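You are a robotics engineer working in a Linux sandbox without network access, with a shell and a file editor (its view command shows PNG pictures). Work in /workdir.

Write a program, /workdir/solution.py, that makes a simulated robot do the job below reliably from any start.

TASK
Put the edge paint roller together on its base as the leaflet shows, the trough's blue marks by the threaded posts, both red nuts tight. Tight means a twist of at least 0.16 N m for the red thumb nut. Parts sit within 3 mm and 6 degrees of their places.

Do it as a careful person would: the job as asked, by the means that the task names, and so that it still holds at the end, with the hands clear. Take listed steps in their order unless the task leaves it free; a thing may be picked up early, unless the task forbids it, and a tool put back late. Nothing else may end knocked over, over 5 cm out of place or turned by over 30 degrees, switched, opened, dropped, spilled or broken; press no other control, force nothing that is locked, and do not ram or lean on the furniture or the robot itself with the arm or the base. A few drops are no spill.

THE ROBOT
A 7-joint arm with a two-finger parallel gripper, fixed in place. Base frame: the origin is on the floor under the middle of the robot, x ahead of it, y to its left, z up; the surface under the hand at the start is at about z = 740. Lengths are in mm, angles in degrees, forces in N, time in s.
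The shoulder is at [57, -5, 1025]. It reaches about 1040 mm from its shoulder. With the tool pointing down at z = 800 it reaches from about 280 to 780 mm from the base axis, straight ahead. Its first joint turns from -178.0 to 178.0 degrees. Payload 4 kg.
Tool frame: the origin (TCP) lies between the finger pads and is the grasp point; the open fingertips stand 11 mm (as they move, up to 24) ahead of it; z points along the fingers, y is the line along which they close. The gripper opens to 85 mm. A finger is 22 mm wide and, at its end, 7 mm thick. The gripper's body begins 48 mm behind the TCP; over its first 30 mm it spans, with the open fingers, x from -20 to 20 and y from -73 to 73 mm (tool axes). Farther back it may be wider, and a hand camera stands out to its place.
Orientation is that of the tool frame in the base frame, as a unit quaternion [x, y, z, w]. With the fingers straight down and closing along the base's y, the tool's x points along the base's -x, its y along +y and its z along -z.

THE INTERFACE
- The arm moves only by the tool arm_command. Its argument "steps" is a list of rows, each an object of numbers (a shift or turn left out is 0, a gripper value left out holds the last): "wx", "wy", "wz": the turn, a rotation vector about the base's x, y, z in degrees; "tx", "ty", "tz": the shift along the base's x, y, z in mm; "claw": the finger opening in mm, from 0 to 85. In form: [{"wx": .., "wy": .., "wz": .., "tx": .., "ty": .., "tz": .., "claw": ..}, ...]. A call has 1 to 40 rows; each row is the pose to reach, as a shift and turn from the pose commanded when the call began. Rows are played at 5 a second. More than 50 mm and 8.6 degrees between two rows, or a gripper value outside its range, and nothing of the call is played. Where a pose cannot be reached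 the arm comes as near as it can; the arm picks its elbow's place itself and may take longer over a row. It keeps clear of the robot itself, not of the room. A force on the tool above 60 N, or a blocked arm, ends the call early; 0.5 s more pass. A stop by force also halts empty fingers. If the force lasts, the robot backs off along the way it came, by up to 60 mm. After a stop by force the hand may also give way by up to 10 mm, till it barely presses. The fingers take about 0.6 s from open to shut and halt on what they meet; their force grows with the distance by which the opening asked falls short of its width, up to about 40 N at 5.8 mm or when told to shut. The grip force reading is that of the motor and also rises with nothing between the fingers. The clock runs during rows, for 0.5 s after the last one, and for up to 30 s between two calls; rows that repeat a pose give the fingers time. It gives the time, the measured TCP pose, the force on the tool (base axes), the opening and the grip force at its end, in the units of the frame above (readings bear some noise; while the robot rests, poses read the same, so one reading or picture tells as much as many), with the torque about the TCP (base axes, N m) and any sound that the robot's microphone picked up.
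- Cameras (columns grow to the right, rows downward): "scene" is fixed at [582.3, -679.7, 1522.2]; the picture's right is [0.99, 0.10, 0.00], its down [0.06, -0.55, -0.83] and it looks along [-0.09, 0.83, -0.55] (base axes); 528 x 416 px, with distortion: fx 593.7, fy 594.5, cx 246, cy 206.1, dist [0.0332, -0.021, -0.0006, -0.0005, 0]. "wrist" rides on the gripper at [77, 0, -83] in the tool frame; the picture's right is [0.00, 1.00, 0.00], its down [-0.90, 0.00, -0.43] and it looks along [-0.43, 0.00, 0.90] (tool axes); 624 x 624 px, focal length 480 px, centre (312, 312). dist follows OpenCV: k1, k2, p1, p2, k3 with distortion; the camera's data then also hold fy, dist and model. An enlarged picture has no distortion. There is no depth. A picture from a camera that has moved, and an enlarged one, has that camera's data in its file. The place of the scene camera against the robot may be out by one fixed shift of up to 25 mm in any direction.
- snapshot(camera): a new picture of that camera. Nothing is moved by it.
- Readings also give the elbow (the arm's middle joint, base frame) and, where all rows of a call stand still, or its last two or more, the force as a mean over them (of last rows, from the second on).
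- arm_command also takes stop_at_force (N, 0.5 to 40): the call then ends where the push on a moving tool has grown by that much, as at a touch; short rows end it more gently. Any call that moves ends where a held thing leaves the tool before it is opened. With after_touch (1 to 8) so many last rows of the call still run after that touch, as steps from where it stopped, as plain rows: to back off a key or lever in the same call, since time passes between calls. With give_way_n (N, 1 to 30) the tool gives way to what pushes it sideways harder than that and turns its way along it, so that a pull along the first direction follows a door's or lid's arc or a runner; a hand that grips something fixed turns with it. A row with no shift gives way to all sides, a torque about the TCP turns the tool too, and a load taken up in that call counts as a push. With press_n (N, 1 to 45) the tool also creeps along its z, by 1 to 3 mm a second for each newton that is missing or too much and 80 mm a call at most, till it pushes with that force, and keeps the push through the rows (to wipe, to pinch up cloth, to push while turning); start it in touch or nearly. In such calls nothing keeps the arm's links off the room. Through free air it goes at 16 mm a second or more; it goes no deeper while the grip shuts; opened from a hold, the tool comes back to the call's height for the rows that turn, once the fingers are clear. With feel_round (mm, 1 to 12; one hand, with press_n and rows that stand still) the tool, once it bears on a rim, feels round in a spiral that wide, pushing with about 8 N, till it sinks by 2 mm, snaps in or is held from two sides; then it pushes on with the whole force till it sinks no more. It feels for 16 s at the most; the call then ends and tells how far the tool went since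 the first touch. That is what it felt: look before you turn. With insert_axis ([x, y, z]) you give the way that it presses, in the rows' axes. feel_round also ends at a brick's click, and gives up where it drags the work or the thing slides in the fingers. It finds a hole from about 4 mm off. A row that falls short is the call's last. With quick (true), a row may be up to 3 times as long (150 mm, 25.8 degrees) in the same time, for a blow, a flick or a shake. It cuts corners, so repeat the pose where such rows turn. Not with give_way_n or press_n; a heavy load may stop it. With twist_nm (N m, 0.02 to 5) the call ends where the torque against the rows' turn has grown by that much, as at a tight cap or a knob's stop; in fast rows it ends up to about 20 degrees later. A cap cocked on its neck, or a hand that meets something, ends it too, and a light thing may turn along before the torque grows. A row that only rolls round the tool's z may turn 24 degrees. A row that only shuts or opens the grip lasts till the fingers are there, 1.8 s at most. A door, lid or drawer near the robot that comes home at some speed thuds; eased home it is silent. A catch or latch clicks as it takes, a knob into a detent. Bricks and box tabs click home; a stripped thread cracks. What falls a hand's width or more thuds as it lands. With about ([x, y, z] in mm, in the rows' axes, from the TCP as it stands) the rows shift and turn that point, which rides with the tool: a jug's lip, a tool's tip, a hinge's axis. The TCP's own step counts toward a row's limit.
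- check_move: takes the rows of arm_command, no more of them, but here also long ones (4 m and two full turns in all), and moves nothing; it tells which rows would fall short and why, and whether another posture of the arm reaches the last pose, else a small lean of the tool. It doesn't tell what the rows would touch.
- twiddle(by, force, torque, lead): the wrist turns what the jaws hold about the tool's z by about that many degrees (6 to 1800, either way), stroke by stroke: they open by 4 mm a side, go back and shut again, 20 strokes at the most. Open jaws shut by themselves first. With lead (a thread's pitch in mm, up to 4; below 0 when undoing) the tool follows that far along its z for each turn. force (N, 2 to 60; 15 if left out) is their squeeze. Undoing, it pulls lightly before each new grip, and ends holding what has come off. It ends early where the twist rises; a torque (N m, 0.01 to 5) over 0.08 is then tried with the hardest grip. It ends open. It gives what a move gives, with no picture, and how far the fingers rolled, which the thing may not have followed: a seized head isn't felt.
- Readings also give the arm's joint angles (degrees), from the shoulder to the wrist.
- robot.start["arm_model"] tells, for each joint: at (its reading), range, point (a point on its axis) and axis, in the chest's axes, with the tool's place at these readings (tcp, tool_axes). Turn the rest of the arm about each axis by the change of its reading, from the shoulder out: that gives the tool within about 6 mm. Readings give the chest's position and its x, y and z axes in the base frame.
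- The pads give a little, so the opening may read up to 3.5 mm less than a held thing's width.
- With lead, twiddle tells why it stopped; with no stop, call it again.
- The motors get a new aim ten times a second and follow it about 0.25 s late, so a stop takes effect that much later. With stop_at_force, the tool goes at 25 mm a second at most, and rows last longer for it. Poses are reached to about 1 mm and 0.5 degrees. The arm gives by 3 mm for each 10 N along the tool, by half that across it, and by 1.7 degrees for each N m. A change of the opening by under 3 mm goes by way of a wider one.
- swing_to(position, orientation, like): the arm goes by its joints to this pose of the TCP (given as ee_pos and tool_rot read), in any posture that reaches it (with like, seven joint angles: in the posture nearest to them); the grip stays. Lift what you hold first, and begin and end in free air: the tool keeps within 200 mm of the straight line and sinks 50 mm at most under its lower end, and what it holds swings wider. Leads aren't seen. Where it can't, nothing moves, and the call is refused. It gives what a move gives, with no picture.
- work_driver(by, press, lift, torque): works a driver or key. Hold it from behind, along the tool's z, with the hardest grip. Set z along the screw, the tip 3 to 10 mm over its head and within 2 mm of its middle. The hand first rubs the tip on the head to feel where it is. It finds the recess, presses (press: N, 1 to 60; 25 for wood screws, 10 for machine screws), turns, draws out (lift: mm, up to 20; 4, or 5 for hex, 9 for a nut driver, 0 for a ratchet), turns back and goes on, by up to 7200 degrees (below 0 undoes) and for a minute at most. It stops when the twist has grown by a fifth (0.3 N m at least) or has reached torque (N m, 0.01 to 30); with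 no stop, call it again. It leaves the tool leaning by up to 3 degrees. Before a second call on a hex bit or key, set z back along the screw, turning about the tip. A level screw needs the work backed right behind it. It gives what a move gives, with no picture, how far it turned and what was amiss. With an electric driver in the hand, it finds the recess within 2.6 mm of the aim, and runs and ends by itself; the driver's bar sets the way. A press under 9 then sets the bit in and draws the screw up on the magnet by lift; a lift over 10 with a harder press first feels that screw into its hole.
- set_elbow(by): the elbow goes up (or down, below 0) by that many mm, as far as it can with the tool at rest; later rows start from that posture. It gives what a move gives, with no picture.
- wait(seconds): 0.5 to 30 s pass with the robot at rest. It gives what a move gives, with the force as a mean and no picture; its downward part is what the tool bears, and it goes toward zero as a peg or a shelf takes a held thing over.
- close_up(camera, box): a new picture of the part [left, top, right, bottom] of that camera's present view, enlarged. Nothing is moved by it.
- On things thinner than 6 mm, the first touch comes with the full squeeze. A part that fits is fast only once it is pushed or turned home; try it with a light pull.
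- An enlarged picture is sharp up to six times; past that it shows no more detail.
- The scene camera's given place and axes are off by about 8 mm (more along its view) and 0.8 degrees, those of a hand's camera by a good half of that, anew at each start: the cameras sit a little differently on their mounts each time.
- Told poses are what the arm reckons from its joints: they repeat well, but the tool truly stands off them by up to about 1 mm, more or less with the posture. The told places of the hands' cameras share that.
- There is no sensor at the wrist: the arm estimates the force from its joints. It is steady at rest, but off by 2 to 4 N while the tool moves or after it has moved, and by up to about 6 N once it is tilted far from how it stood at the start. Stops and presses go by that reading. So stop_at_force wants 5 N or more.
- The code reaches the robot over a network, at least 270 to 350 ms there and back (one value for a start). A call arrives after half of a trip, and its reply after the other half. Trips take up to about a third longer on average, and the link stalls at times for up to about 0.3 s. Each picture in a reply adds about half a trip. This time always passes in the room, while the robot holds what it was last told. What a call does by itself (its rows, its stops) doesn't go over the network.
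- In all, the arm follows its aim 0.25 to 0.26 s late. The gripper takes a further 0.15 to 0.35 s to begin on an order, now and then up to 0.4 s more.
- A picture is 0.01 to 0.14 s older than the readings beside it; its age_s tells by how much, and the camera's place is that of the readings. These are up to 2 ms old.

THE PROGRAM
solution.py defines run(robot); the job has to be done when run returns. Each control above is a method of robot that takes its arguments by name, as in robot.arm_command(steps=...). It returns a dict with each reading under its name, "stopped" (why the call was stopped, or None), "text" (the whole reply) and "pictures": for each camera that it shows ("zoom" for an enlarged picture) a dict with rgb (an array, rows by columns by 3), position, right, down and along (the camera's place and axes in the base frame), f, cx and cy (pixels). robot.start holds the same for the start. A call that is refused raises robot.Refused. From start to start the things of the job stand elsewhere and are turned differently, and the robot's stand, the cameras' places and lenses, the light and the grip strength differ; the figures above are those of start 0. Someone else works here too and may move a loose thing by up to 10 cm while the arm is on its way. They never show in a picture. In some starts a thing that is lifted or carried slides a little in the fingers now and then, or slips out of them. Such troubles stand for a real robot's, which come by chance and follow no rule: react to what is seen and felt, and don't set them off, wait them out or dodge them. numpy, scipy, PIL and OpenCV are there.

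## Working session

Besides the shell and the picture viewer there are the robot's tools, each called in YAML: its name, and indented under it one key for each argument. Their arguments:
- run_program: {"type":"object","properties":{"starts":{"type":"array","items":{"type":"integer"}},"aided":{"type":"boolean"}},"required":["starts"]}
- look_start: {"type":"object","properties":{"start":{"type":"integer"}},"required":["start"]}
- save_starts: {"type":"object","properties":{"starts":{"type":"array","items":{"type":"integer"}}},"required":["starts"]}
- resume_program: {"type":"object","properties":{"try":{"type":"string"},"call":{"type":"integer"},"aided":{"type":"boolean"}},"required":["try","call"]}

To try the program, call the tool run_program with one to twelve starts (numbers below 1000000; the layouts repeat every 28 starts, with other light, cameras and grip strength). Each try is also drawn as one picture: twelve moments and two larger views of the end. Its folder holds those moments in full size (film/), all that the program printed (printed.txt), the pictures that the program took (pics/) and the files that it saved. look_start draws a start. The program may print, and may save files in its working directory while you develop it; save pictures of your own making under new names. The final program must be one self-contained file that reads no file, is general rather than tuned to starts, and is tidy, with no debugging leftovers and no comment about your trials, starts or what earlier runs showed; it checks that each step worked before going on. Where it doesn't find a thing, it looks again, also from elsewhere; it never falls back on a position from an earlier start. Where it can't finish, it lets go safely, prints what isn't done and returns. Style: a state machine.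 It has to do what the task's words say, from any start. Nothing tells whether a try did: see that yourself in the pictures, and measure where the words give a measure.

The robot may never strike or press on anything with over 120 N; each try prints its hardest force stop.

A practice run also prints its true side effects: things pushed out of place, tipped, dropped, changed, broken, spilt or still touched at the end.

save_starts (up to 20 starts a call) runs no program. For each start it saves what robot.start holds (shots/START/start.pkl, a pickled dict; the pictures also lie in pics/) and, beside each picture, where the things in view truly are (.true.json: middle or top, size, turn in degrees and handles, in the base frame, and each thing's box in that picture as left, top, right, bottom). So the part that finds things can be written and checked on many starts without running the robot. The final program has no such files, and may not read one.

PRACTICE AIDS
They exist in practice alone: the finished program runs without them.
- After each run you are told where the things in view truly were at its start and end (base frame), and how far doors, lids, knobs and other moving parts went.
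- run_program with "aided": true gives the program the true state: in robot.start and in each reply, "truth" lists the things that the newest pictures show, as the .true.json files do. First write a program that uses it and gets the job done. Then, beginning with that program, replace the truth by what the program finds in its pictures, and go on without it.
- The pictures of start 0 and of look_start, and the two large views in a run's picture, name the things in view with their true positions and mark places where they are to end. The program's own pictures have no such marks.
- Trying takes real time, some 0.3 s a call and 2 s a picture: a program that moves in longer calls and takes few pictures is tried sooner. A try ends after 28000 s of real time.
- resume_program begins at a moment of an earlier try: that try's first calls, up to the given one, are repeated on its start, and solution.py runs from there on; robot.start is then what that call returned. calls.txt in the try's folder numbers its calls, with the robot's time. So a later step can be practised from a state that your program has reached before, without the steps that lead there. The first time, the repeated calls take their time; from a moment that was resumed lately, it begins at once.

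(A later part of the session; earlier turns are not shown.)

```bash
cd /workdir && ls dev dev/src runs
```

```text
dev:
build.sh
ex_lib.py
fing.py
meas.py
meas_models.py
rect.py
src
util.py
x_survey.py

dev/src:
00_head.py
10_shape.py
20_parts.py
22_hand.py
30_view.py
50_arm.py

runs:
002_start1
004_start11
005_start2
006_start2
007_start2
008_start4
009_start2
010_start14
010_start21
010_start3
010_start7
010_start9
```

```bash
cd /workdir && cat dev/build.sh dev/src/00_head.py dev/src/10_shape.py dev/src/20_parts.py dev/src/22_hand.py
```

```text
#!/bin/bash
# usage: build.sh [extra files appended]
cd /workdir; cat dev/src/*.py "$@" > solution.py; python3 -c "import solution" && wc -l solution.py
"""Puts the edge paint roller together on its base.

Lengths are in mm, angles in degrees, forces in N. A pose is a 4 x 4 matrix.
"""
import functools
import itertools
from dataclasses import dataclass, field

import cv2
import numpy as np
from scipy.optimize import least_squares
from scipy.spatial.transform import Rotation

# ---------------------------------------------------------------- geometry

X, Y, Z = np.eye(3)


def unit(v):
    v = np.asarray(v, float)
    return v / (np.linalg.norm(v, axis=-1, keepdims=True) + 1e-12)


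def turn(rotvec):
    """The pose that turns about the origin by a rotation vector."""
    pose = np.eye(4)
    pose[:3, :3] = cv2.Rodrigues(np.radians(np.asarray(rotvec, float)))[0]
    return pose


def shift(x=0.0, y=0.0, z=0.0):
    pose = np.eye(4)
    pose[:3, 3] = x, y, z
    return pose


def frame(x_axis, y_axis, z_axis, origin=(0, 0, 0)):
    pose = np.eye(4)
    pose[:3] = np.column_stack([x_axis, y_axis, z_axis, origin])
    return pose


def inverse(pose):
    rot = pose[:3, :3]
    return frame(*rot, -rot.T @ pose[:3, 3])


def carry(pose, points):
    return np.asarray(points, float) @ pose[:3, :3].T + pose[:3, 3]


def nudged(pose, step, pivot=(0, 0, 0)):
    """The pose shifted by step[:3] and turned by step[3:] about its own point pivot."""
    centre = carry(pose, pivot)
    return shift(*(centre + step[:3])) @ turn(step[3:]) @ shift(*-centre) @ pose


def offset(start, end, pivot=(0, 0, 0)):
    """The step with which nudged takes start to end."""
    spin = Rotation.from_matrix(end[:3, :3] @ start[:3, :3].T).as_rotvec(degrees=True)
    return np.r_[carry(end, pivot) - carry(start, pivot), spin]


def apart(start, end, pivot=(0, 0, 0)):
    """Distance and angle between two poses."""
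    step = offset(start, end, pivot)
    return np.linalg.norm(step[:3]), np.linalg.norm(step[3:])


def heading(v):
    return np.degrees(np.arctan2(v[1], v[0]))


def wrap(angle):
    return (angle + 180) % 360 - 180


# ------------------------------------------------------------------ shapes

UPRIGHT = np.eye(4)
ALONG_X = frame(Y, Z, X)
ALONG_Y = frame(Z, X, Y)


class Shape:
    """A rigid thing: convex solids, and sampled edges that a camera can see.

    An edge sample holds the centre of its rounding, its tangent, the normals
    of the two faces that meet there and the radius of the rounding.
    """

    def __init__(self, spacing):
        self.spacing = spacing
        self.samples = np.zeros((0, 13))
        self.solids = []
        self.corners = []
        self.bores = []

    def _edge(self, at, points, tangent, first, second, radius):
        points, tangent, first, second = np.broadcast_arrays(points, tangent, first, second)
        bend = 1 + np.sum(first * second, axis=1, keepdims=True)
        core = carry(at, points - radius * (first + second) / bend)
        axes = [v @ at[:3, :3].T for v in (tangent, first, second)]
        rows = np.column_stack([core, *axes, np.full(len(core), radius)])
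        self.samples = np.vstack([self.samples, rows])

    def line(self, a, b, first, second, radius=0.0, at=UPRIGHT, trim=0.0):
        a, b = np.array(a, float), np.array(b, float)
        length, tangent = np.linalg.norm(b - a) - 2 * trim, unit(b - a)
        count = max(1, int(length / self.spacing + 0.37))
        steps = trim + length * (np.arange(count) + 0.5) / count
        self._edge(at, a + steps[:, None] * tangent, tangent, first, second, radius)

    def ring(self, size, z, face, radius=0.0, at=UPRIGHT, hole=False):
        count = max(14, int(2 * np.pi * size / self.spacing))
        angle = 2 * np.pi * (np.arange(count) + 0.5) / count
        out = np.column_stack([np.cos(angle), np.sin(angle), np.zeros(count)])
        if hole:
            self.bores += range(len(self.samples), len(self.samples) + count)
        self._edge(at, size * out + z * Z, np.cross(Z, out), face * Z, -out if hole else out, radius)

    def solid(self, outline, low, high, at=UPRIGHT):
        """A convex prism without edges; the outline runs anticlockwise."""
        points = np.column_stack([outline, np.zeros(len(outline))])
        sides = np.cross(unit(np.roll(points, -1, axis=0) - points), Z)
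        normals = np.vstack([sides, Z, -Z]) @ at[:3, :3].T
        levels = np.r_[np.sum(sides * points, axis=1), high, -low] + normals @ at[:3, 3]
        self.solids.append((normals, levels))
        self.corners.append(carry(at, np.vstack([points + low * Z, points + high * Z])))
        return points, sides

    def prism(self, outline, low, high, radius=0.0, at=UPRIGHT, uprights=True):
        points, sides = self.solid(outline, low, high, at)
        for i, (a, b) in enumerate(zip(points, np.roll(points, -1, axis=0))):
            self.line(a + high * Z, b + high * Z, sides[i], Z, radius, at, radius)
            self.line(a + low * Z, b + low * Z, sides[i], -Z, radius, at, radius)
            if uprights:
                self.line(a + low * Z, a + high * Z, sides[i - 1], sides[i], radius, at, radius)

    def box(self, xs, ys, zs, radius=0.0, at=UPRIGHT, edges=True):
        (x0, x1), (y0, y1) = sorted(xs), sorted(ys)
        outline = [(x0, y0), (x1, y0), (x1, y1), (x0, y1)]
        if edges:
            self.prism(outline, *zs, radius, at)
        else:
            self.solid(outline, *zs, at)

    def flanks(self, size, low, high, at=UPRIGHT, trim=0.0):
        """The two outlines of a cylinder, wherever it is seen from."""
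        for a, b in ((low, high), (high, low)):
            self.line(a * Z, b * Z, 0 * Z, 0 * Z, size, at, trim)

    def cylinder(self, size, low, high, radius=0.0, at=UPRIGHT, ends=(-1, 1)):
        self.solid(polygon(size, 12), low, high, at)
        self.flanks(size, low, high, at, radius)
        for face in ends:
            self.ring(size, high if face > 0 else low, face, radius, at)

    def depth(self, points):
        """How far points lie outside the shape (below 0: inside)."""
        return np.min([np.max(points @ n.T - d, axis=-1) for n, d in self.solids], axis=0)

    def finish(self):
        """Drops the samples that are buried, or lie on a flat seam between solids."""
        core, tangent, first, second, radius = np.split(self.samples, [3, 6, 9, 12], axis=1)
        bend = 1 + np.sum(first * second, axis=1, keepdims=True)
        sharp = core + radius * (first + second) / bend
        angle = 2 * np.pi * (np.arange(24) + 0.5)[:, None, None] / 24
        around = sharp + 0.1 * (np.cos(angle) * first + np.sin(angle) * np.cross(tangent, first))
        filled = np.sum(self.depth(around) < 0, axis=0)
        keep = ~first.any(axis=1) | ((filled != 12) & (filled != 24))
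        keep[self.bores] = True
        self.samples = self.samples[keep]
        self.hull = np.vstack(self.corners)
        self.centre = (self.hull.min(axis=0) + self.hull.max(axis=0)) / 2
        self.radius = np.linalg.norm(self.hull - self.centre, axis=1).max()
        return self

    def hides(self, points, eye, margin):
        """Which points the shape, grown by margin, hides from the eye."""
        hidden = np.zeros(len(points), bool)
        for normals, levels in self.solids:
            near = points @ normals.T - levels - margin
            slope = normals @ eye - levels - margin - near
            cross = -near / np.where(np.abs(slope) < 1e-9, 1e-9, slope)
            enter = np.where(slope <= -1e-9, cross, 0).max(axis=1)
            leave = np.where(slope > -1e-9, cross, 1).min(axis=1)
            hidden |= np.maximum(enter, 0) < np.minimum(leave, 1)
        return hidden

    def contour(self, eye):
        """Where each sample shows from the eye, whether it faces it, and whether it is a crease."""
        core, tangent, first, second, radius = np.split(self.samples, [3, 6, 9, 12], axis=1)
        sight = unit(eye - core)
        facing = np.array([np.sum(first * sight, axis=1), np.sum(second * sight, axis=1)])
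        crease = facing.min(axis=0) > 0
        side = unit(np.cross(tangent, sight))
        side[np.sum(side * (first + second), axis=1) < 0] *= -1
        side[crease] = unit(first + second)[crease]
        return core + radius * side, facing.max(axis=0) >= 0, crease


def polygon(size, count):
    angle = 2 * np.pi * np.arange(count) / count
    return size * np.column_stack([np.cos(angle), np.sin(angle)])


def span(half):
    return -half, half


# ----------------------------------------------------------------- the kit

HALF_TURN = turn(180 * Z)
BOTH_SIDES = (UPRIGHT, HALF_TURN)

# On the base: x runs across the trough, y toward the threaded posts, z up from the table.
DECK = 14.0
POST_X, THREADED_Y, PLAIN_Y = 42.0, 37.0, -11.0
THREADED_TOP, PLAIN_TOP = 81.0, 72.0
AXLE_Y = (THREADED_Y + PLAIN_Y) / 2


def base_shape():
    shape = Shape(3.0)
    shape.box(span(74.9), span(65.9), (0, DECK), 1.7)
    for side in BOTH_SIDES:
        shape.prism([(DECK, 26.5), (18, 26.5), (20, 28.5), (20, 32), (DECK, 32)], -47, 47, at=side @ ALONG_Y)
        shape.prism([(53.5, DECK), (60, DECK), (60, 20), (55.5, 20), (53.5, 18)], -20, 20, at=side @ ALONG_X)
    for x in span(POST_X):
        for y, top in ((THREADED_Y, THREADED_TOP), (PLAIN_Y, PLAIN_TOP)):
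            shape.cylinder(3, DECK, top - 1.5, at=shift(x, y), ends=())
            shape.ring(2, top, 1, at=shift(x, y))
    return shape.finish()


def board_shape():
    shape = Shape(4.0)
    shape.box(span(62), span(119), (0, 6), 1)
    for side in BOTH_SIDES:
        shape.box(span(57), (16, 24), (6, 14), 1, at=shift(y=-84) @ side)
        shape.box((3, 9), span(18), (6, 20), 1, at=side)
        shape.box(span(14), (17, 25), (6, 14), 1, at=shift(y=84) @ side)
    return shape.finish()


def trough_shape():
    shape = Shape(2.5)
    shape.box(span(24), span(51), (0, 3), edges=False)
    for side in BOTH_SIDES:
        shape.box((23, 26), span(51), (0, 30), at=side, edges=False)
        shape.box(span(24), (50, 53), (0, 30), at=side, edges=False)
        for x, y, z, out, face in ((26, 53, 30, 1, Z), (26, 53, 0, 1, -Z), (23, 50, 30, -1, Z)):
            shape.line((x, -48, z), (x, 48, z), out * X, face, 1.4, side)
            shape.line((-21, y, z), (21, y, z), out * Y, face, 1.4, side)
    for sign in (1, -1):
        for ys, top in (((34.5, 37.5), 30), ((43.5, 46.5), 30), ((-15, -12), 29.2)):
            shape.box((19 * sign, 23 * sign), ys, (3, top))
    return shape.finish()


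def cheek_shape():
    shape = Shape(2.0)
    shape.box(span(6.92), span(8.5), (0, 30))
    for side in BOTH_SIDES:
        shape.box(span(6.92), (8.5, 33.9), (0, 45.9), at=side)
        for z, face in ((45.9, 1), (0, -1)):
            shape.ring(3.8, z, face, at=side @ shift(y=24), hole=True)
    return shape.finish()


def bearing_shape():
    shape = Shape(1.2)
    shape.box(span(10.5), span(4.5), (0, 4.9))
    for side in BOTH_SIDES:
        shape.prism([(4.5, 0), (7.95, 0), (7.95, 15.45), (6, 15.45), (4.5, 13.9)], -10.5, 10.5, at=side @ ALONG_X)
        for sign in (1, -1):
            shape.box((7.6 * sign, 10.5 * sign), (7.95, 12), (0, 15.4), 0.4, at=side)
    return shape.finish()


def wiper_shape():
    shape = Shape(1.5)
    shape.box(span(22.5), span(2.5), (0, 42), 1)
    return shape.finish()


def roller_shape():
    shape = Shape(2.0)
    axle = shift(z=22) @ ALONG_X
    shape.cylinder(22, -15, 15, at=axle)
    for side in BOTH_SIDES:
        shape.cylinder(4, 15, 26.5, at=side @ axle, ends=())
        shape.cylinder(7, 26.5, 30.5, at=side @ axle)
        shape.cylinder(4, 30.5, 57, 0.8, at=side @ axle, ends=(1,))
    return shape.finish()


def keeper_shape():
    shape = Shape(2.0)
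    shape.box(span(7.94), span(33.95), (0, 7.9))
    for side in BOTH_SIDES:
        for z, face in ((7.9, 1), (0, -1)):
            shape.ring(3.8, z, face, at=side @ shift(y=24), hole=True)
    return shape.finish()


def nut_shape():
    shape = Shape(1.5)
    shape.prism(polygon(13.03, 12), 0, 15, uprights=False)
    for z, face in ((15, 1), (0, -1)):
        shape.ring(3.3, z, face, hole=True)
    return shape.finish()


def lid_shape():
    shape = Shape(2.0)
    shape.box(span(22), span(16.2), (0, 6))
    shape.box(span(26), span(20), (6, 9), 0.9)
    shape.cylinder(6.95, 9, 24, 1.1, ends=(1,))
    shape.ring(6.95, 9.2, -1)
    return shape.finish()


# ---------------------------------------------------------------- the hand

OPEN = 85.0
PAD_THICKNESS, PAD_LENGTH = 6.7, 37.5


def fingertip(opening):
    """How far the fingertips stand ahead of the TCP; they swing on links."""
    return np.sqrt(57.15 ** 2 - (opening / 2 - 5.6) ** 2) - 32.45


def pad_outline(tip):
    return [(tip - PAD_LENGTH, -11), (tip - 5, -11), (tip - 1.5, -9.5), (tip, -6),
            (tip, 6), (tip - 1.5, 9.5), (tip - 5, 11), (tip - PAD_LENGTH, 11)]


def pads_shape(opening):
    """The edges of the finger pads, by which the hand camera finds its own place."""
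    shape = Shape(1.0)
    inner, tip = opening / 2, fingertip(opening)
    outer, heel = inner + PAD_THICKNESS, tip - PAD_LENGTH
    for side in BOTH_SIDES:
        shape.solid(pad_outline(tip), inner, outer, at=side @ ALONG_Y)
        shape.line((-6, inner, tip), (6, inner, tip), -Y, Z, at=side)
        for x in span(11):
            out = np.sign(x) * X
            shape.line((x, inner, tip), (x, outer, tip), out, Z, 5, side)
            shape.line((x, inner + 2, heel), (x, outer, heel), out, -Z, at=side)
            shape.line((x, inner, heel), (x, inner, tip - 5), out, -Y, at=side)
            shape.line((x, outer, heel), (x, outer, tip - 5), out, Y, at=side)
    return shape.finish()


@functools.lru_cache(maxsize=None)
def fingers_shape(opening):
    shape = Shape(5.0)
    inner, tip = opening / 2, fingertip(opening)
    for side in BOTH_SIDES:
        shape.prism(pad_outline(tip), inner, inner + PAD_THICKNESS, at=side @ ALONG_Y)
        shape.prism([(inner + 5, tip - 46), (inner + 31, tip - 46), (inner + 13.5, tip - 9), (inner + 5, tip - 6)],
                    -10, 10, at=side @ ALONG_X)
        shape.prism([(6, -100), (73, -100), (73, -60), (inner + 32, tip - 45), (inner + 3, tip - 42)],
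                    -19.5, 19.5, at=side @ ALONG_X)
    shape.box(span(20), span(30), (-100, -60))
    return shape.finish()


def wrist_shape():
    """The gripper's body, the wrist and the cameras on them."""
    shape = Shape(10.0)
    shape.prism(polygon(50, 8), -330, -75)
    shape.box((35, 115), span(28), (-128, -62))
    shape.box((0, 92), span(50), (-180, -130))
    shape.box((-68, -30), span(22), (-140, -80))
    return shape.finish()


WRIST = wrist_shape()


def tool_pose(position, yaw, pitch=0.0):
    """Fingers down, with the camera on the side opposite to the heading yaw."""
    return shift(*position) @ turn(yaw * Z) @ turn((180 + pitch) * Y)
```

```bash
cd /workdir && cat dev/src/30_view.py dev/src/50_arm.py dev/util.py dev/x_survey.py
```

```text
# ---------------------------------------------------------------- pictures

def camera_pose(picture):
    pose = frame(picture["right"], picture["down"], picture["along"], picture["position"])
    pose[:3, :3] = Rotation.from_matrix(pose[:3, :3]).as_matrix()
    return pose


class Camera:
    """A pinhole camera at a pose."""

    def __init__(self, picture, camera):
        self.focal = picture["f"]
        self.middle = np.array([picture["cx"], picture["cy"]]) - 0.5
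        self.size = np.array(picture["rgb"].shape[1::-1])
        self.camera = camera

    def project(self, points):
        local = carry(inverse(self.camera), points)
        return self.focal * local[..., :2] / np.maximum(local[..., 2:], 1.0) + self.middle

    def on_level(self, pixels, z):
        """Where the rays through pixels meet the level z."""
        flat = (np.asarray(pixels, float) - self.middle) / self.focal
        rays = flat @ self.camera[:3, :2].T + self.camera[:3, 2]
        return self.camera[:3, 3] + rays * (z - self.camera[2, 3]) / np.minimum(rays[..., 2:], -1e-3)

    def scale(self, point):
        """Pixels per mm at a point."""
        return self.focal / max(carry(inverse(self.camera), point)[2], 1.0)

    def within(self, pixels, border=4):
        return np.all((pixels >= border) & (pixels <= self.size - 1 - border), axis=-1)


class View(Camera):
    """One picture, with what is known to stand in its way as (shape, pose, margin)."""

    DIRECTIONS = 12
    CHANNELS = np.array([[0.33, 0.34, 0.33], [0.7, -0.7, 0.0], [0.4, 0.4, -0.8]], np.float32)

    def __init__(self, picture, camera, blockers=(), tool=None):
        super().__init__(picture, camera)
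        self.picture, self.blockers, self.tool = picture, list(blockers), tool
        self.rgb = np.ascontiguousarray(picture["rgb"], np.uint8)
        light = 110 * np.log(self.rgb.astype(np.float32) + 25)
        self.tone = cv2.GaussianBlur(light @ self.CHANNELS.T, (0, 0), 0.8)

    def sees(self, points, others=()):
        """Which points are in the picture and not behind something known."""
        seen = self.within(self.project(points))
        for shape, pose, margin in itertools.chain(self.blockers, others):
            back = inverse(pose)
            seen[seen] = ~shape.hides(carry(back, points[seen]), carry(back, self.camera[:3, 3]), margin)
        return seen

    def edges_of(self, shape, pose, others=()):
        """Indices, places (in the shape's frame) and weights of the edge samples in sight."""
        eye = carry(inverse(pose), self.camera[:3, 3])
        points, seen, crease = shape.contour(eye)
        rounding = shape.samples[:, 12] * shape.samples[:, 6:9].any(axis=1)
        lifted = points + 0.45 * rounding[:, None] * unit(shape.samples[:, 6:9] + shape.samples[:, 9:12])
        seen[seen] = ~shape.hides(lifted[seen], eye, -0.1)
        seen[seen] = self.sees(carry(pose, points[seen]), others)
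        weight = np.where(crease, 0.6 / (1 + 4 * rounding ** 2), 1.0)
        return np.flatnonzero(seen), points[seen], weight[seen]

    def across(self, pose, points, tangents):
        """Pixels of edge samples and the picture's directions across them."""
        pixels = self.project(carry(pose, points))
        along = unit(self.project(carry(pose, points + 0.05 * tangents)) - pixels)
        return pixels, along[:, ::-1] * (1, -1)

    def nearest_edge(self, pixels, normals, reach):
        """How far along each normal the picture has an edge, and how clear it is (0 to 1)."""
        steps = np.arange(-reach - 2, reach + 3)
        sideways = normals[:, ::-1] * (1, -1)
        grid = pixels[:, None] + steps[:, None] * normals[:, None]
        profile = np.mean([cv2.remap(self.tone, (grid + k * sideways[:, None]).astype(np.float32), None,
                                     cv2.INTER_LINEAR, borderMode=cv2.BORDER_REPLICATE)
                           for k in (-3, -1.5, 0, 1.5, 3)], axis=0)
        slope = np.linalg.norm(profile[:, 2:] - profile[:, :-2], axis=2) / 2
        before, here, after = slope[:, :-2], slope[:, 1:-1], slope[:, 2:]
        strongest = cv2.dilate(slope, np.ones((1, 9), np.uint8))[:, 1:-1]
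        peak = (here >= before) & (here > after) & (here > 1.3) & (here > 0.3 * strongest)
        clear = peak * here / (here + 3)
        best = np.argmax(clear * np.exp(-1.5 * (steps[2:-2] / reach) ** 2), axis=1)
        a, b, c, clear = (v[np.arange(len(best)), best] for v in (before, here, after, clear))
        return best - reach + np.clip(0.5 * (a - c) / np.minimum(a - 2 * b + c, -1e-6), -0.5, 0.5), clear

    def gaps(self):
        """For each edge direction, every pixel's distance from an edge that runs so, in quarter pixels."""
        smooth = cv2.GaussianBlur(self.tone, (0, 0), 0.6)
        dx, dy = (cv2.Sobel(smooth, cv2.CV_32F, *order) for order in ((1, 0), (0, 1)))
        channel = np.argmax(dx ** 2 + dy ** 2, axis=2)[..., None]
        dx, dy = (np.take_along_axis(d, channel, 2)[..., 0] for d in (dx, dy))
        floor = max(9.0, 2.5 * float(np.percentile(np.hypot(dx, dy), 35)))
        edge = cv2.Canny((8 * dx).astype(np.int16), (8 * dy).astype(np.int16),
                         8 * floor, 16 * floor, L2gradient=True) > 0
        rows, columns = np.nonzero(edge)
        angle = np.degrees(np.arctan2(dy[edge], dx[edge]))
        maps = np.ones((self.DIRECTIONS, *edge.shape), np.uint8)
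        for k, free in enumerate(maps):
            runs_so = np.abs(wrap(2 * angle - 360 * k / self.DIRECTIONS)) < 36
            free[rows[runs_so], columns[runs_so]] = 0
            free[:] = np.minimum(cv2.distanceTransform(free, cv2.DIST_L2, 3), 63) * 4
        maps[:, [0, -1]] = maps[:, :, [0, -1]] = 255
        return maps

    def agreement(self, points, tangents, steps, tolerance):
        """How well edge samples lie on edges (0 to 1) when shifted by each of the steps."""
        middle = steps.mean(axis=0)
        _, normals = self.across(shift(*middle), points, tangents)
        planes = np.round(heading(normals.T) * self.DIRECTIONS / 180).astype(np.int32) % self.DIRECTIONS
        width = 4 * max(1.5, tolerance * self.scale(points.mean(axis=0) + middle))
        worth = np.exp(-(np.arange(256, dtype=np.float32) / width) ** 2)
        local = carry(inverse(self.camera), points).astype(np.float32)
        moves = (steps @ self.camera[:3, :3]).astype(np.float32)
        zoom = np.float32(self.focal) / np.maximum(local[:, 2] + moves[:, 2:], 1)
        columns, rows = (np.clip((local[:, k] + moves[:, k, None]) * zoom + float(self.middle[k] + 0.5),
                                 0, int(self.size[k]) - 1).astype(np.int32) for k in (0, 1))
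        return worth[self.gaps[planes, rows, columns]].mean(axis=1)


@dataclass
class Match:
    """Edge samples of a shape paired with lines in one picture."""
    view: View
    index: np.ndarray
    points: np.ndarray
    normals: np.ndarray
    levels: np.ndarray
    weight: np.ndarray
    clear: np.ndarray

    def errors(self, pose):
        return np.sum(self.normals * self.view.project(carry(pose, self.points)), axis=1) - self.levels


def match_edges(view, shape, pose, reach, others=()):
    index, points, weight = view.edges_of(shape, pose, others)
    if len(index) < 6:
        return None
    pixels, normals = view.across(pose, points, shape.samples[index, 3:6])
    found, clear = view.nearest_edge(pixels, normals, reach)
    return Match(view, index, points, normals, np.sum(normals * pixels, axis=1) + found, weight, clear)


def refine(views, shape, pose, freedom, others=(), axes=UPRIGHT, reaches=(7, 5, 4, 3, 3)):
    """Fits a pose to the edges in the views.

    freedom tells how far it may plausibly shift along and turn about the
    given axes. Returns the pose and the share of its edges that were found.
    """
    start, share = pose, 0.0
    basis = np.kron(np.eye(2), axes[:3, :3]) * np.asarray(freedom, float)
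    for reach in reaches:
        matches = [m for m in (match_edges(v, shape, pose, reach, others) for v in views) if m]
        if not matches:
            return start, 0.0
        weight = np.concatenate([m.weight for m in matches])
        clear = np.concatenate([m.clear for m in matches])

        def errors(trial):
            return np.concatenate([m.errors(trial) for m in matches])

        error = errors(pose)
        slopes = np.column_stack([(errors(nudged(pose, 0.01 * b, shape.centre)) - error) / 0.01 for b in basis.T])
        drift = np.linalg.solve(basis, offset(start, pose, shape.centre))
        step = np.zeros(6)
        for spread in (0.5 * reach, 0.3 * reach, 0.2 * reach):
            trust = 0.5 * weight * clear / (1 + ((error + slopes @ step) / spread) ** 2)
            step = -np.linalg.solve(slopes.T * trust @ slopes + np.eye(6), slopes.T * trust @ error + drift)
        pose = nudged(pose, basis @ step, shape.centre)
        share = np.sum(weight * (clear > 0) * (np.abs(errors(pose)) < 1.3)) / np.sum(weight)
    return pose, float(share)


def support(view, shape, pose, others=()):
    """The share of a shape's edges that the view shows where the pose has them."""
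    match = match_edges(view, shape, pose, 3, others)
    if match is None:
        return 0.0
    return float(np.average((match.clear > 0) & (np.abs(match.errors(pose)) < 1.5), weights=match.weight))


def spread_out(weight, count):
    """Indices of up to count samples, evenly spread by weight."""
    total = np.cumsum(weight)
    return np.unique(np.searchsorted(total, (np.arange(count) + 0.5) / count * total[-1]))


def slide(view, shape, pose, steps, tolerance, others=()):
    """How well a shape agrees with the view when shifted from the pose by each of the steps."""
    index, points, weight = view.edges_of(shape, pose, others)
    if len(index) < 6:
        return np.zeros(len(steps))
    some = spread_out(weight, 110)
    tangents = shape.samples[index[some], 3:6] @ pose[:3, :3].T
    return view.agreement(carry(pose, points[some]), tangents, steps, tolerance)


def lattice(reach, pitch, first=X, second=Y):
    """Steps within a circle in the plane of two axes."""
    count = int(reach / pitch)
    a, b = np.mgrid[-count:count + 1, -count:count + 1].reshape(2, -1, 1) * pitch
    steps = a * first + b * second
    return steps[np.linalg.norm(steps, axis=1) <= reach + 1e-6]


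def track(view, shape, pose, reach, freedom, others=(), axes=UPRIGHT, swing=0.0):
    """Finds a shape that may have slid by reach in the axes' xy plane and turned by swing about their z."""
    pitch = max(0.6, reach / 14)
    steps = lattice(reach, pitch, axes[:3, 0], axes[:3, 1])
    count = int(np.radians(swing) * shape.radius / (1.3 * pitch))
    guesses = []
    for angle in np.arange(-count, count + 1) * swing / max(count, 1):
        turned = nudged(pose, np.r_[0, 0, 0, angle * axes[:3, 2]], shape.centre)
        scores = slide(view, shape, turned, steps, pitch, others)
        guesses.append((scores.max(), shift(*steps[scores.argmax()]) @ turned))
    guesses.sort(key=lambda guess: -guess[0])
    fits = [refine([view], shape, start, freedom, others, axes) for start in [pose] + [g for _, g in guesses[:3]]]
    best = max(fits, key=lambda fit: fit[1])
    return fits[0] if fits[0][1] > best[1] - 0.03 else best


# ----------------------------------------------------------------- the arm

class Trouble(Exception):
    """A step did not work out."""


class Arm:
    """Moves the tool and keeps track of what it was told and what it reads."""

    ROW_KEYS = ("tx", "ty", "tz", "wx", "wy", "wz")
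    MAX_ROLL = 190.0

    def __init__(self, robot):
        self.robot = robot
        start = robot.start
        points = np.array(start["arm_model"]["point"])
        self.chest = frame(*start["chest axes"], start["chest position"])
        self.shoulder = carry(self.chest, np.r_[points[0, :2], points[1, 2]])
        self.upper_arm = np.linalg.norm(points[3] - points[1])
        self.forearm = np.linalg.norm(points[5] - points[3])
        self.hand_length = np.linalg.norm(start["arm_model"]["tcp"] - points[5])
        self.aim, self.readings = np.eye(4), 0
        self.read(start, aim_lost=True)

    def read(self, reply, aim_lost=False):
        """Takes in a reply. The commanded pose is known only as a mean of the readings."""
        self.reply = reply
        self.pose = shift(*reply["ee_pos"])
        self.pose[:3, :3] = Rotation.from_quat(reply["tool_rot"]).as_matrix()
        self.opening = reply["gripper_width"]
        self.force = np.array(reply["contact_force"], float)
        self.joints = np.array(reply["joint angles"], float)
        self.stopped = reply["stopped"]
        distance, angle = apart(self.aim, self.pose)
        if aim_lost or self.stopped or distance > 6 or angle > 3:
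            self.aim, self.readings = self.pose, 0
        elif np.linalg.norm(self.force) < 6:
            self.readings += 1
            self.aim = nudged(self.aim, offset(self.aim, self.pose) / min(self.readings, 6))

    def posture(self, pose):
        """Spare reach, wrist bend and wrist roll at a pose, with the elbow up."""
        toward = pose[:3, 3] - self.hand_length * pose[:3, 2] - self.shoulder
        length = np.linalg.norm(toward)
        along = toward / length
        cosine = (length ** 2 + self.forearm ** 2 - self.upper_arm ** 2) / (2 * length * self.forearm)
        drop = np.arccos(np.clip(cosine, -1, 1))
        forearm = np.cos(drop) * along - np.sin(drop) * unit(Z - along[2] * along)
        hinge = np.cross(forearm, pose[:3, 2]) @ pose[:3, :3]
        bend = np.degrees(np.arccos(np.clip(forearm @ pose[:3, 2], -1, 1)))
        return self.upper_arm + self.forearm - length, bend, wrap(270 - heading(hinge))

    def reaches(self, pose):
        spare, bend, _ = self.posture(pose)
        return 14 < spare < 440 and 18 < bend < 110

    def roll_now(self):
        return self.joints[6] + wrap(self.posture(self.aim)[2] - self.joints[6])

    def roll_for(self, pose, start):
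        """The wrist roll at a pose, reached from the roll start by the shortest way allowed."""
        roll = self.posture(pose)[2]
        near = start + wrap(roll - start)
        return near if abs(near) <= self.MAX_ROLL else roll

    def play(self, poses, claw=None, **options):
        """Passes through the poses, one a row. False if the arm was stopped."""
        poses = list(poses)
        while poses:
            count = 1
            while count < min(40, len(poses)) and apart(self.aim, poses[count])[1] < 170:
                count += 1
            rows = [dict(zip(self.ROW_KEYS, map(float, offset(self.aim, p)))) for p in poses[:count]]
            if claw is not None:
                rows[0]["claw"] = float(np.clip(claw, 0, OPEN))
            reply = self.robot.arm_command(steps=rows, **options)
            self.aim, poses = poses[count - 1], poses[count:]
            self.read(reply, aim_lost="press_n" in options or "give_way_n" in options)
            if self.stopped:
                return False
        return True

    @staticmethod
    def line(start, end, pace):
        """Poses from start to end, at most pace mm apart."""
        step = offset(start, end)
        count = int(max(np.linalg.norm(step[:3]) / pace, np.linalg.norm(step[3:]) / 7)) + 1
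        return [nudged(start, step * (k + 1) / count) for k in range(count)]

    def move(self, pose, pace=25.0, claw=None, **options):
        return self.play(self.line(self.aim, pose, pace), claw, **options)

    def set_claw(self, opening):
        self.play([self.aim], opening)

    def travel(self, goal, level, claw=None):
        """Rises to the level, goes over with the wrist turning the way it can, and comes down."""
        first, last = (shift(z=max(0.0, level - p[2, 3])) @ p for p in (self.aim, goal))
        roll = self.roll_now()
        needed = self.roll_for(last, roll) - roll
        needed += wrap(heading(last[:3, 3] - self.shoulder) - heading(first[:3, 3] - self.shoulder))
        spin = needed + wrap(heading(last[:3, 1]) - heading(first[:3, 1]) - needed)
        step = offset(first, nudged(last, np.r_[0, 0, 0, -spin * Z]))
        count = int(1.3 * max(np.linalg.norm(step[:3]) / 42, (abs(spin) + np.linalg.norm(step[3:])) / 8.2)) + 2
        speed = np.minimum(1, 5 * np.minimum(np.arange(count) + 0.5, count - np.arange(count) - 0.5) / count)
        path = self.line(self.aim, first, 25)
        path += [nudged(nudged(first, step * s), np.r_[0, 0, 0, spin * s * Z]) for s in np.cumsum(speed) / speed.sum()]
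        path += self.line(last, goal, 20)
        if not self.play(path, claw):
            raise Trouble(f"the arm was stopped on its way ({self.stopped})")
        distance, angle = apart(self.pose, goal)
        if distance > 5 or angle > 3:
            self.move(shift(z=max(0.0, level + 50 - self.aim[2, 3])) @ self.aim)
            self.unwind(shift(z=max(0.0, level + 50 - goal[2, 3])) @ goal)
            if not self.move(goal) or apart(self.pose, goal)[0] > 5:
                raise Trouble("the arm did not get there")

    def unwind(self, goal):
        """Goes to a pose in free air by the joints, into the posture with the elbow up."""
        _, bend, roll = self.posture(goal)
        like = [heading(goal[:3, 3] - self.shoulder), 30, 0, 80, 0, bend, np.clip(roll, -170, 170)]
        try:
            reply = self.robot.swing_to(position=goal[:3, 3].tolist(), like=[float(q) for q in like],
                                        orientation=Rotation.from_matrix(goal[:3, :3]).as_quat().tolist())
        except self.robot.Refused as refusal:
            raise Trouble(f"the arm found no way ({refusal})") from None
        self.aim = goal
        self.read(reply)


class Eye:
    """The hand camera. Its true place on the hand differs from the told one by a correction."""

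    def __init__(self, robot, arm):
        self.robot, self.arm = robot, arm
        self.lens = robot.start["pictures"]["wrist"]
        self.told = inverse(arm.pose) @ camera_pose(self.lens)
        self.mount = self.told.copy()
        self.count = 1

    def pose_for(self, point, yaw, pitch, distance, above=8.0):
        """The tool pose that shows a point at a distance, so many degrees above the picture's middle."""
        tool = tool_pose((0, 0, 0), yaw, pitch)
        return shift(*(point - carry(tool @ self.mount @ turn(above * X), distance * Z))) @ tool

    def look(self, points=None):
        """Takes a picture, enlarged to the points if there are any."""
        if points is None:
            picture = self.robot.snapshot(camera="wrist")["pictures"]["wrist"]
        else:
            whole = Camera(self.lens, self.arm.pose @ self.mount)
            pixels = np.clip(whole.project(points), 0, whole.size)
            half = min(max(np.ptp(pixels, axis=0).max() / 2 + 24, 100), whole.size.min() / 2)
            middle = np.clip((pixels.min(axis=0) + pixels.max(axis=0)) / 2, half, whole.size - half)
            box = [int(v) for v in (*(middle - half), *(middle + half))]
            picture = self.robot.close_up(camera="wrist", box=box)["pictures"]["zoom"]
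        told = camera_pose(picture)
        self.count += 1
        self.told = nudged(self.told, offset(self.told, inverse(self.arm.pose) @ told) / self.count)
        tool = told @ inverse(self.told)
        return View(picture, tool @ self.mount, [(fingers_shape(round(self.arm.opening)), tool, 0.5)], tool)

    def find_pads(self, view):
        """Corrects the mount by where the open fingers show. Returns the view in the tool's frame."""
        pads = pads_shape(self.arm.opening)
        own = View(view.picture, self.mount)
        steps = np.array(list(itertools.product(np.arange(-15, 15.1, 1.0), repeat=3)))
        scores = slide(own, pads, UPRIGHT, steps, 0.7)
        fits = [refine([own], pads, shift(*steps[k]), (3, 3, 3, 0.01, 0.01, 0.01)) for k in np.argsort(-scores)[:5]]
        pose, share = max(fits, key=lambda fit: fit[1])
        if share < 0.4:
            raise Trouble("the fingers were not recognised in the hand camera")
        self.mount = inverse(pose) @ self.mount
        return own

    def calibrate(self, views, shape, pose):
        """Fits the mount, and the pose of an upright thing, to views of it from several sides."""
        pads = pads_shape(self.arm.opening)
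        own = [View(v.picture, self.mount) for v in views[:3]]
        mount, tools = self.mount, [camera_pose(v.picture) @ inverse(self.told) for v in views]
        spread = np.r_[[5] * 3, [0.7] * 3, [10] * 4, [0.3] * 3 * len(views)]

        def apply(values):
            self.mount = nudged(mount, values[:6])
            for view in own:
                view.camera = self.mount
            for view, tool, error in zip(views, tools, values[10:].reshape(-1, 3)):
                view.camera = shift(*error) @ tool @ self.mount
            return nudged(pose, np.r_[values[6:9], values[9] * Z])

        def errors(values, seen, held):
            placed = apply(values)
            found = [np.sqrt(m.weight * m.clear) * m.errors(p) for ms, p in ((seen, placed), (held, UPRIGHT)) for m in ms]
            return np.concatenate(found + [0.5 * values / spread] * 8)

        values = np.zeros(len(spread))
        apply(values)
        guesses = [track(v, shape, pose, 8, (3, 3, 3, 0.5, 0.5, 1))[0] for v in views]
        for reach in (4, 4, 3, 3):
            seen = [m for m in (match_edges(v, shape, g, reach) for v, g in zip(views, guesses)) if m]
            held = [m for m in (match_edges(v, pads, UPRIGHT, reach) for v in own) if m]
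            values = least_squares(errors, values, loss="cauchy", x_scale=spread, args=(seen, held), max_nfev=25).x
            guesses = [apply(values)] * len(views)
        share = np.median([support(v, shape, guesses[0]) for v in views])
        if share < 0.5:
            raise Trouble("the views of the base do not agree")
        return guesses[0]


import cv2,numpy as np,pickle
def sheet(ims,fn,cols=3,size=520):
    ims=[cv2.resize(np.ascontiguousarray(m),(size,int(size*m.shape[0]/m.shape[1])),interpolation=cv2.INTER_AREA) for m in ims]
    h=max(m.shape[0] for m in ims)
    ims=[np.pad(m,((0,h-m.shape[0]),(0,0),(0,0))) for m in ims]
    while len(ims)%cols: ims.append(ims[0]*0)
    W=np.vstack([np.hstack(ims[i:i+cols]) for i in range(0,len(ims),cols)])
    cv2.imwrite(fn,W[...,::-1])
def load(g,*names):
    import glob
    for f in sorted(glob.glob('/workdir/dev/src/*.py')):
        if not names or any(n in f for n in names): exec(compile(open(f).read(),f,'exec'),g)
def overlay(g,view,items,others=(),up=1):
    im=cv2.resize(view.rgb,None,fx=up,fy=up,interpolation=cv2.INTER_CUBIC)
    for shape,pose in items:
        m=g['match_edges'](view,shape,pose,3,others)
        if m is None: continue
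        px=view.project(g['carry'](pose,m.points)); ok=(np.abs(m.errors(pose))<1.3)&(m.clear>0)
        for p,o in zip(px,ok): cv2.circle(im,tuple(np.round(((p+.5)*up-.5)*16).astype(int).tolist()),20,(0,255,0) if o else (255,0,255),-1,cv2.LINE_AA,4)
    return im
def run(robot):
    import pickle,time
    np.set_printoptions(precision=2,suppress=True,linewidth=200)
    arm=Arm(robot); eye=Eye(robot,arm)
    t=robot.start['truth'][0]; base=shift(*t['centre'][:2],740)@turn(t['yaw']*Z)
    c=base[:3,3]; out=heading(c-arm.shoulder); rec=dict(truth=robot.start['truth'],start=robot.start,cal=[],sur=[])
    arm.unwind(eye.pose_for(c,out-100,25,400,0)); print(arm.joints,arm.posture(arm.pose))
    v=eye.look(); rec['first']=(v.picture,v.tool)
    views=[]
    for yaw,pitch,d in ((-50,-15,270),(-100,20,250),(-150,-10,300),(-220,20,330),(-290,-15,270)):
        arm.travel(eye.pose_for(c+35*Z,out+yaw,pitch,d),860); print(arm.joints,np.array(arm.posture(arm.pose)))
        views.append(eye.look(carry(base,base_shape().hull))); rec['cal'].append((views[-1].picture,views[-1].tool))
        if len(views)==1: v=eye.look(); rec['pads']=(v.picture,v.tool)
    for a,b in ((60,-190),(60,0),(60,190),(-110,190),(-110,0),(-110,-190)):
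        arm.travel(eye.pose_for(c+carry(turn(out*Z),(a,b,0)),out-180,25,350,0),900)
        v=eye.look(); rec['sur'].append((v.picture,v.tool))
    print(arm.joints)
    rec['told']=eye.told; rec['w']=arm.opening
    pickle.dump(rec,open('survey.pkl','wb'))
```

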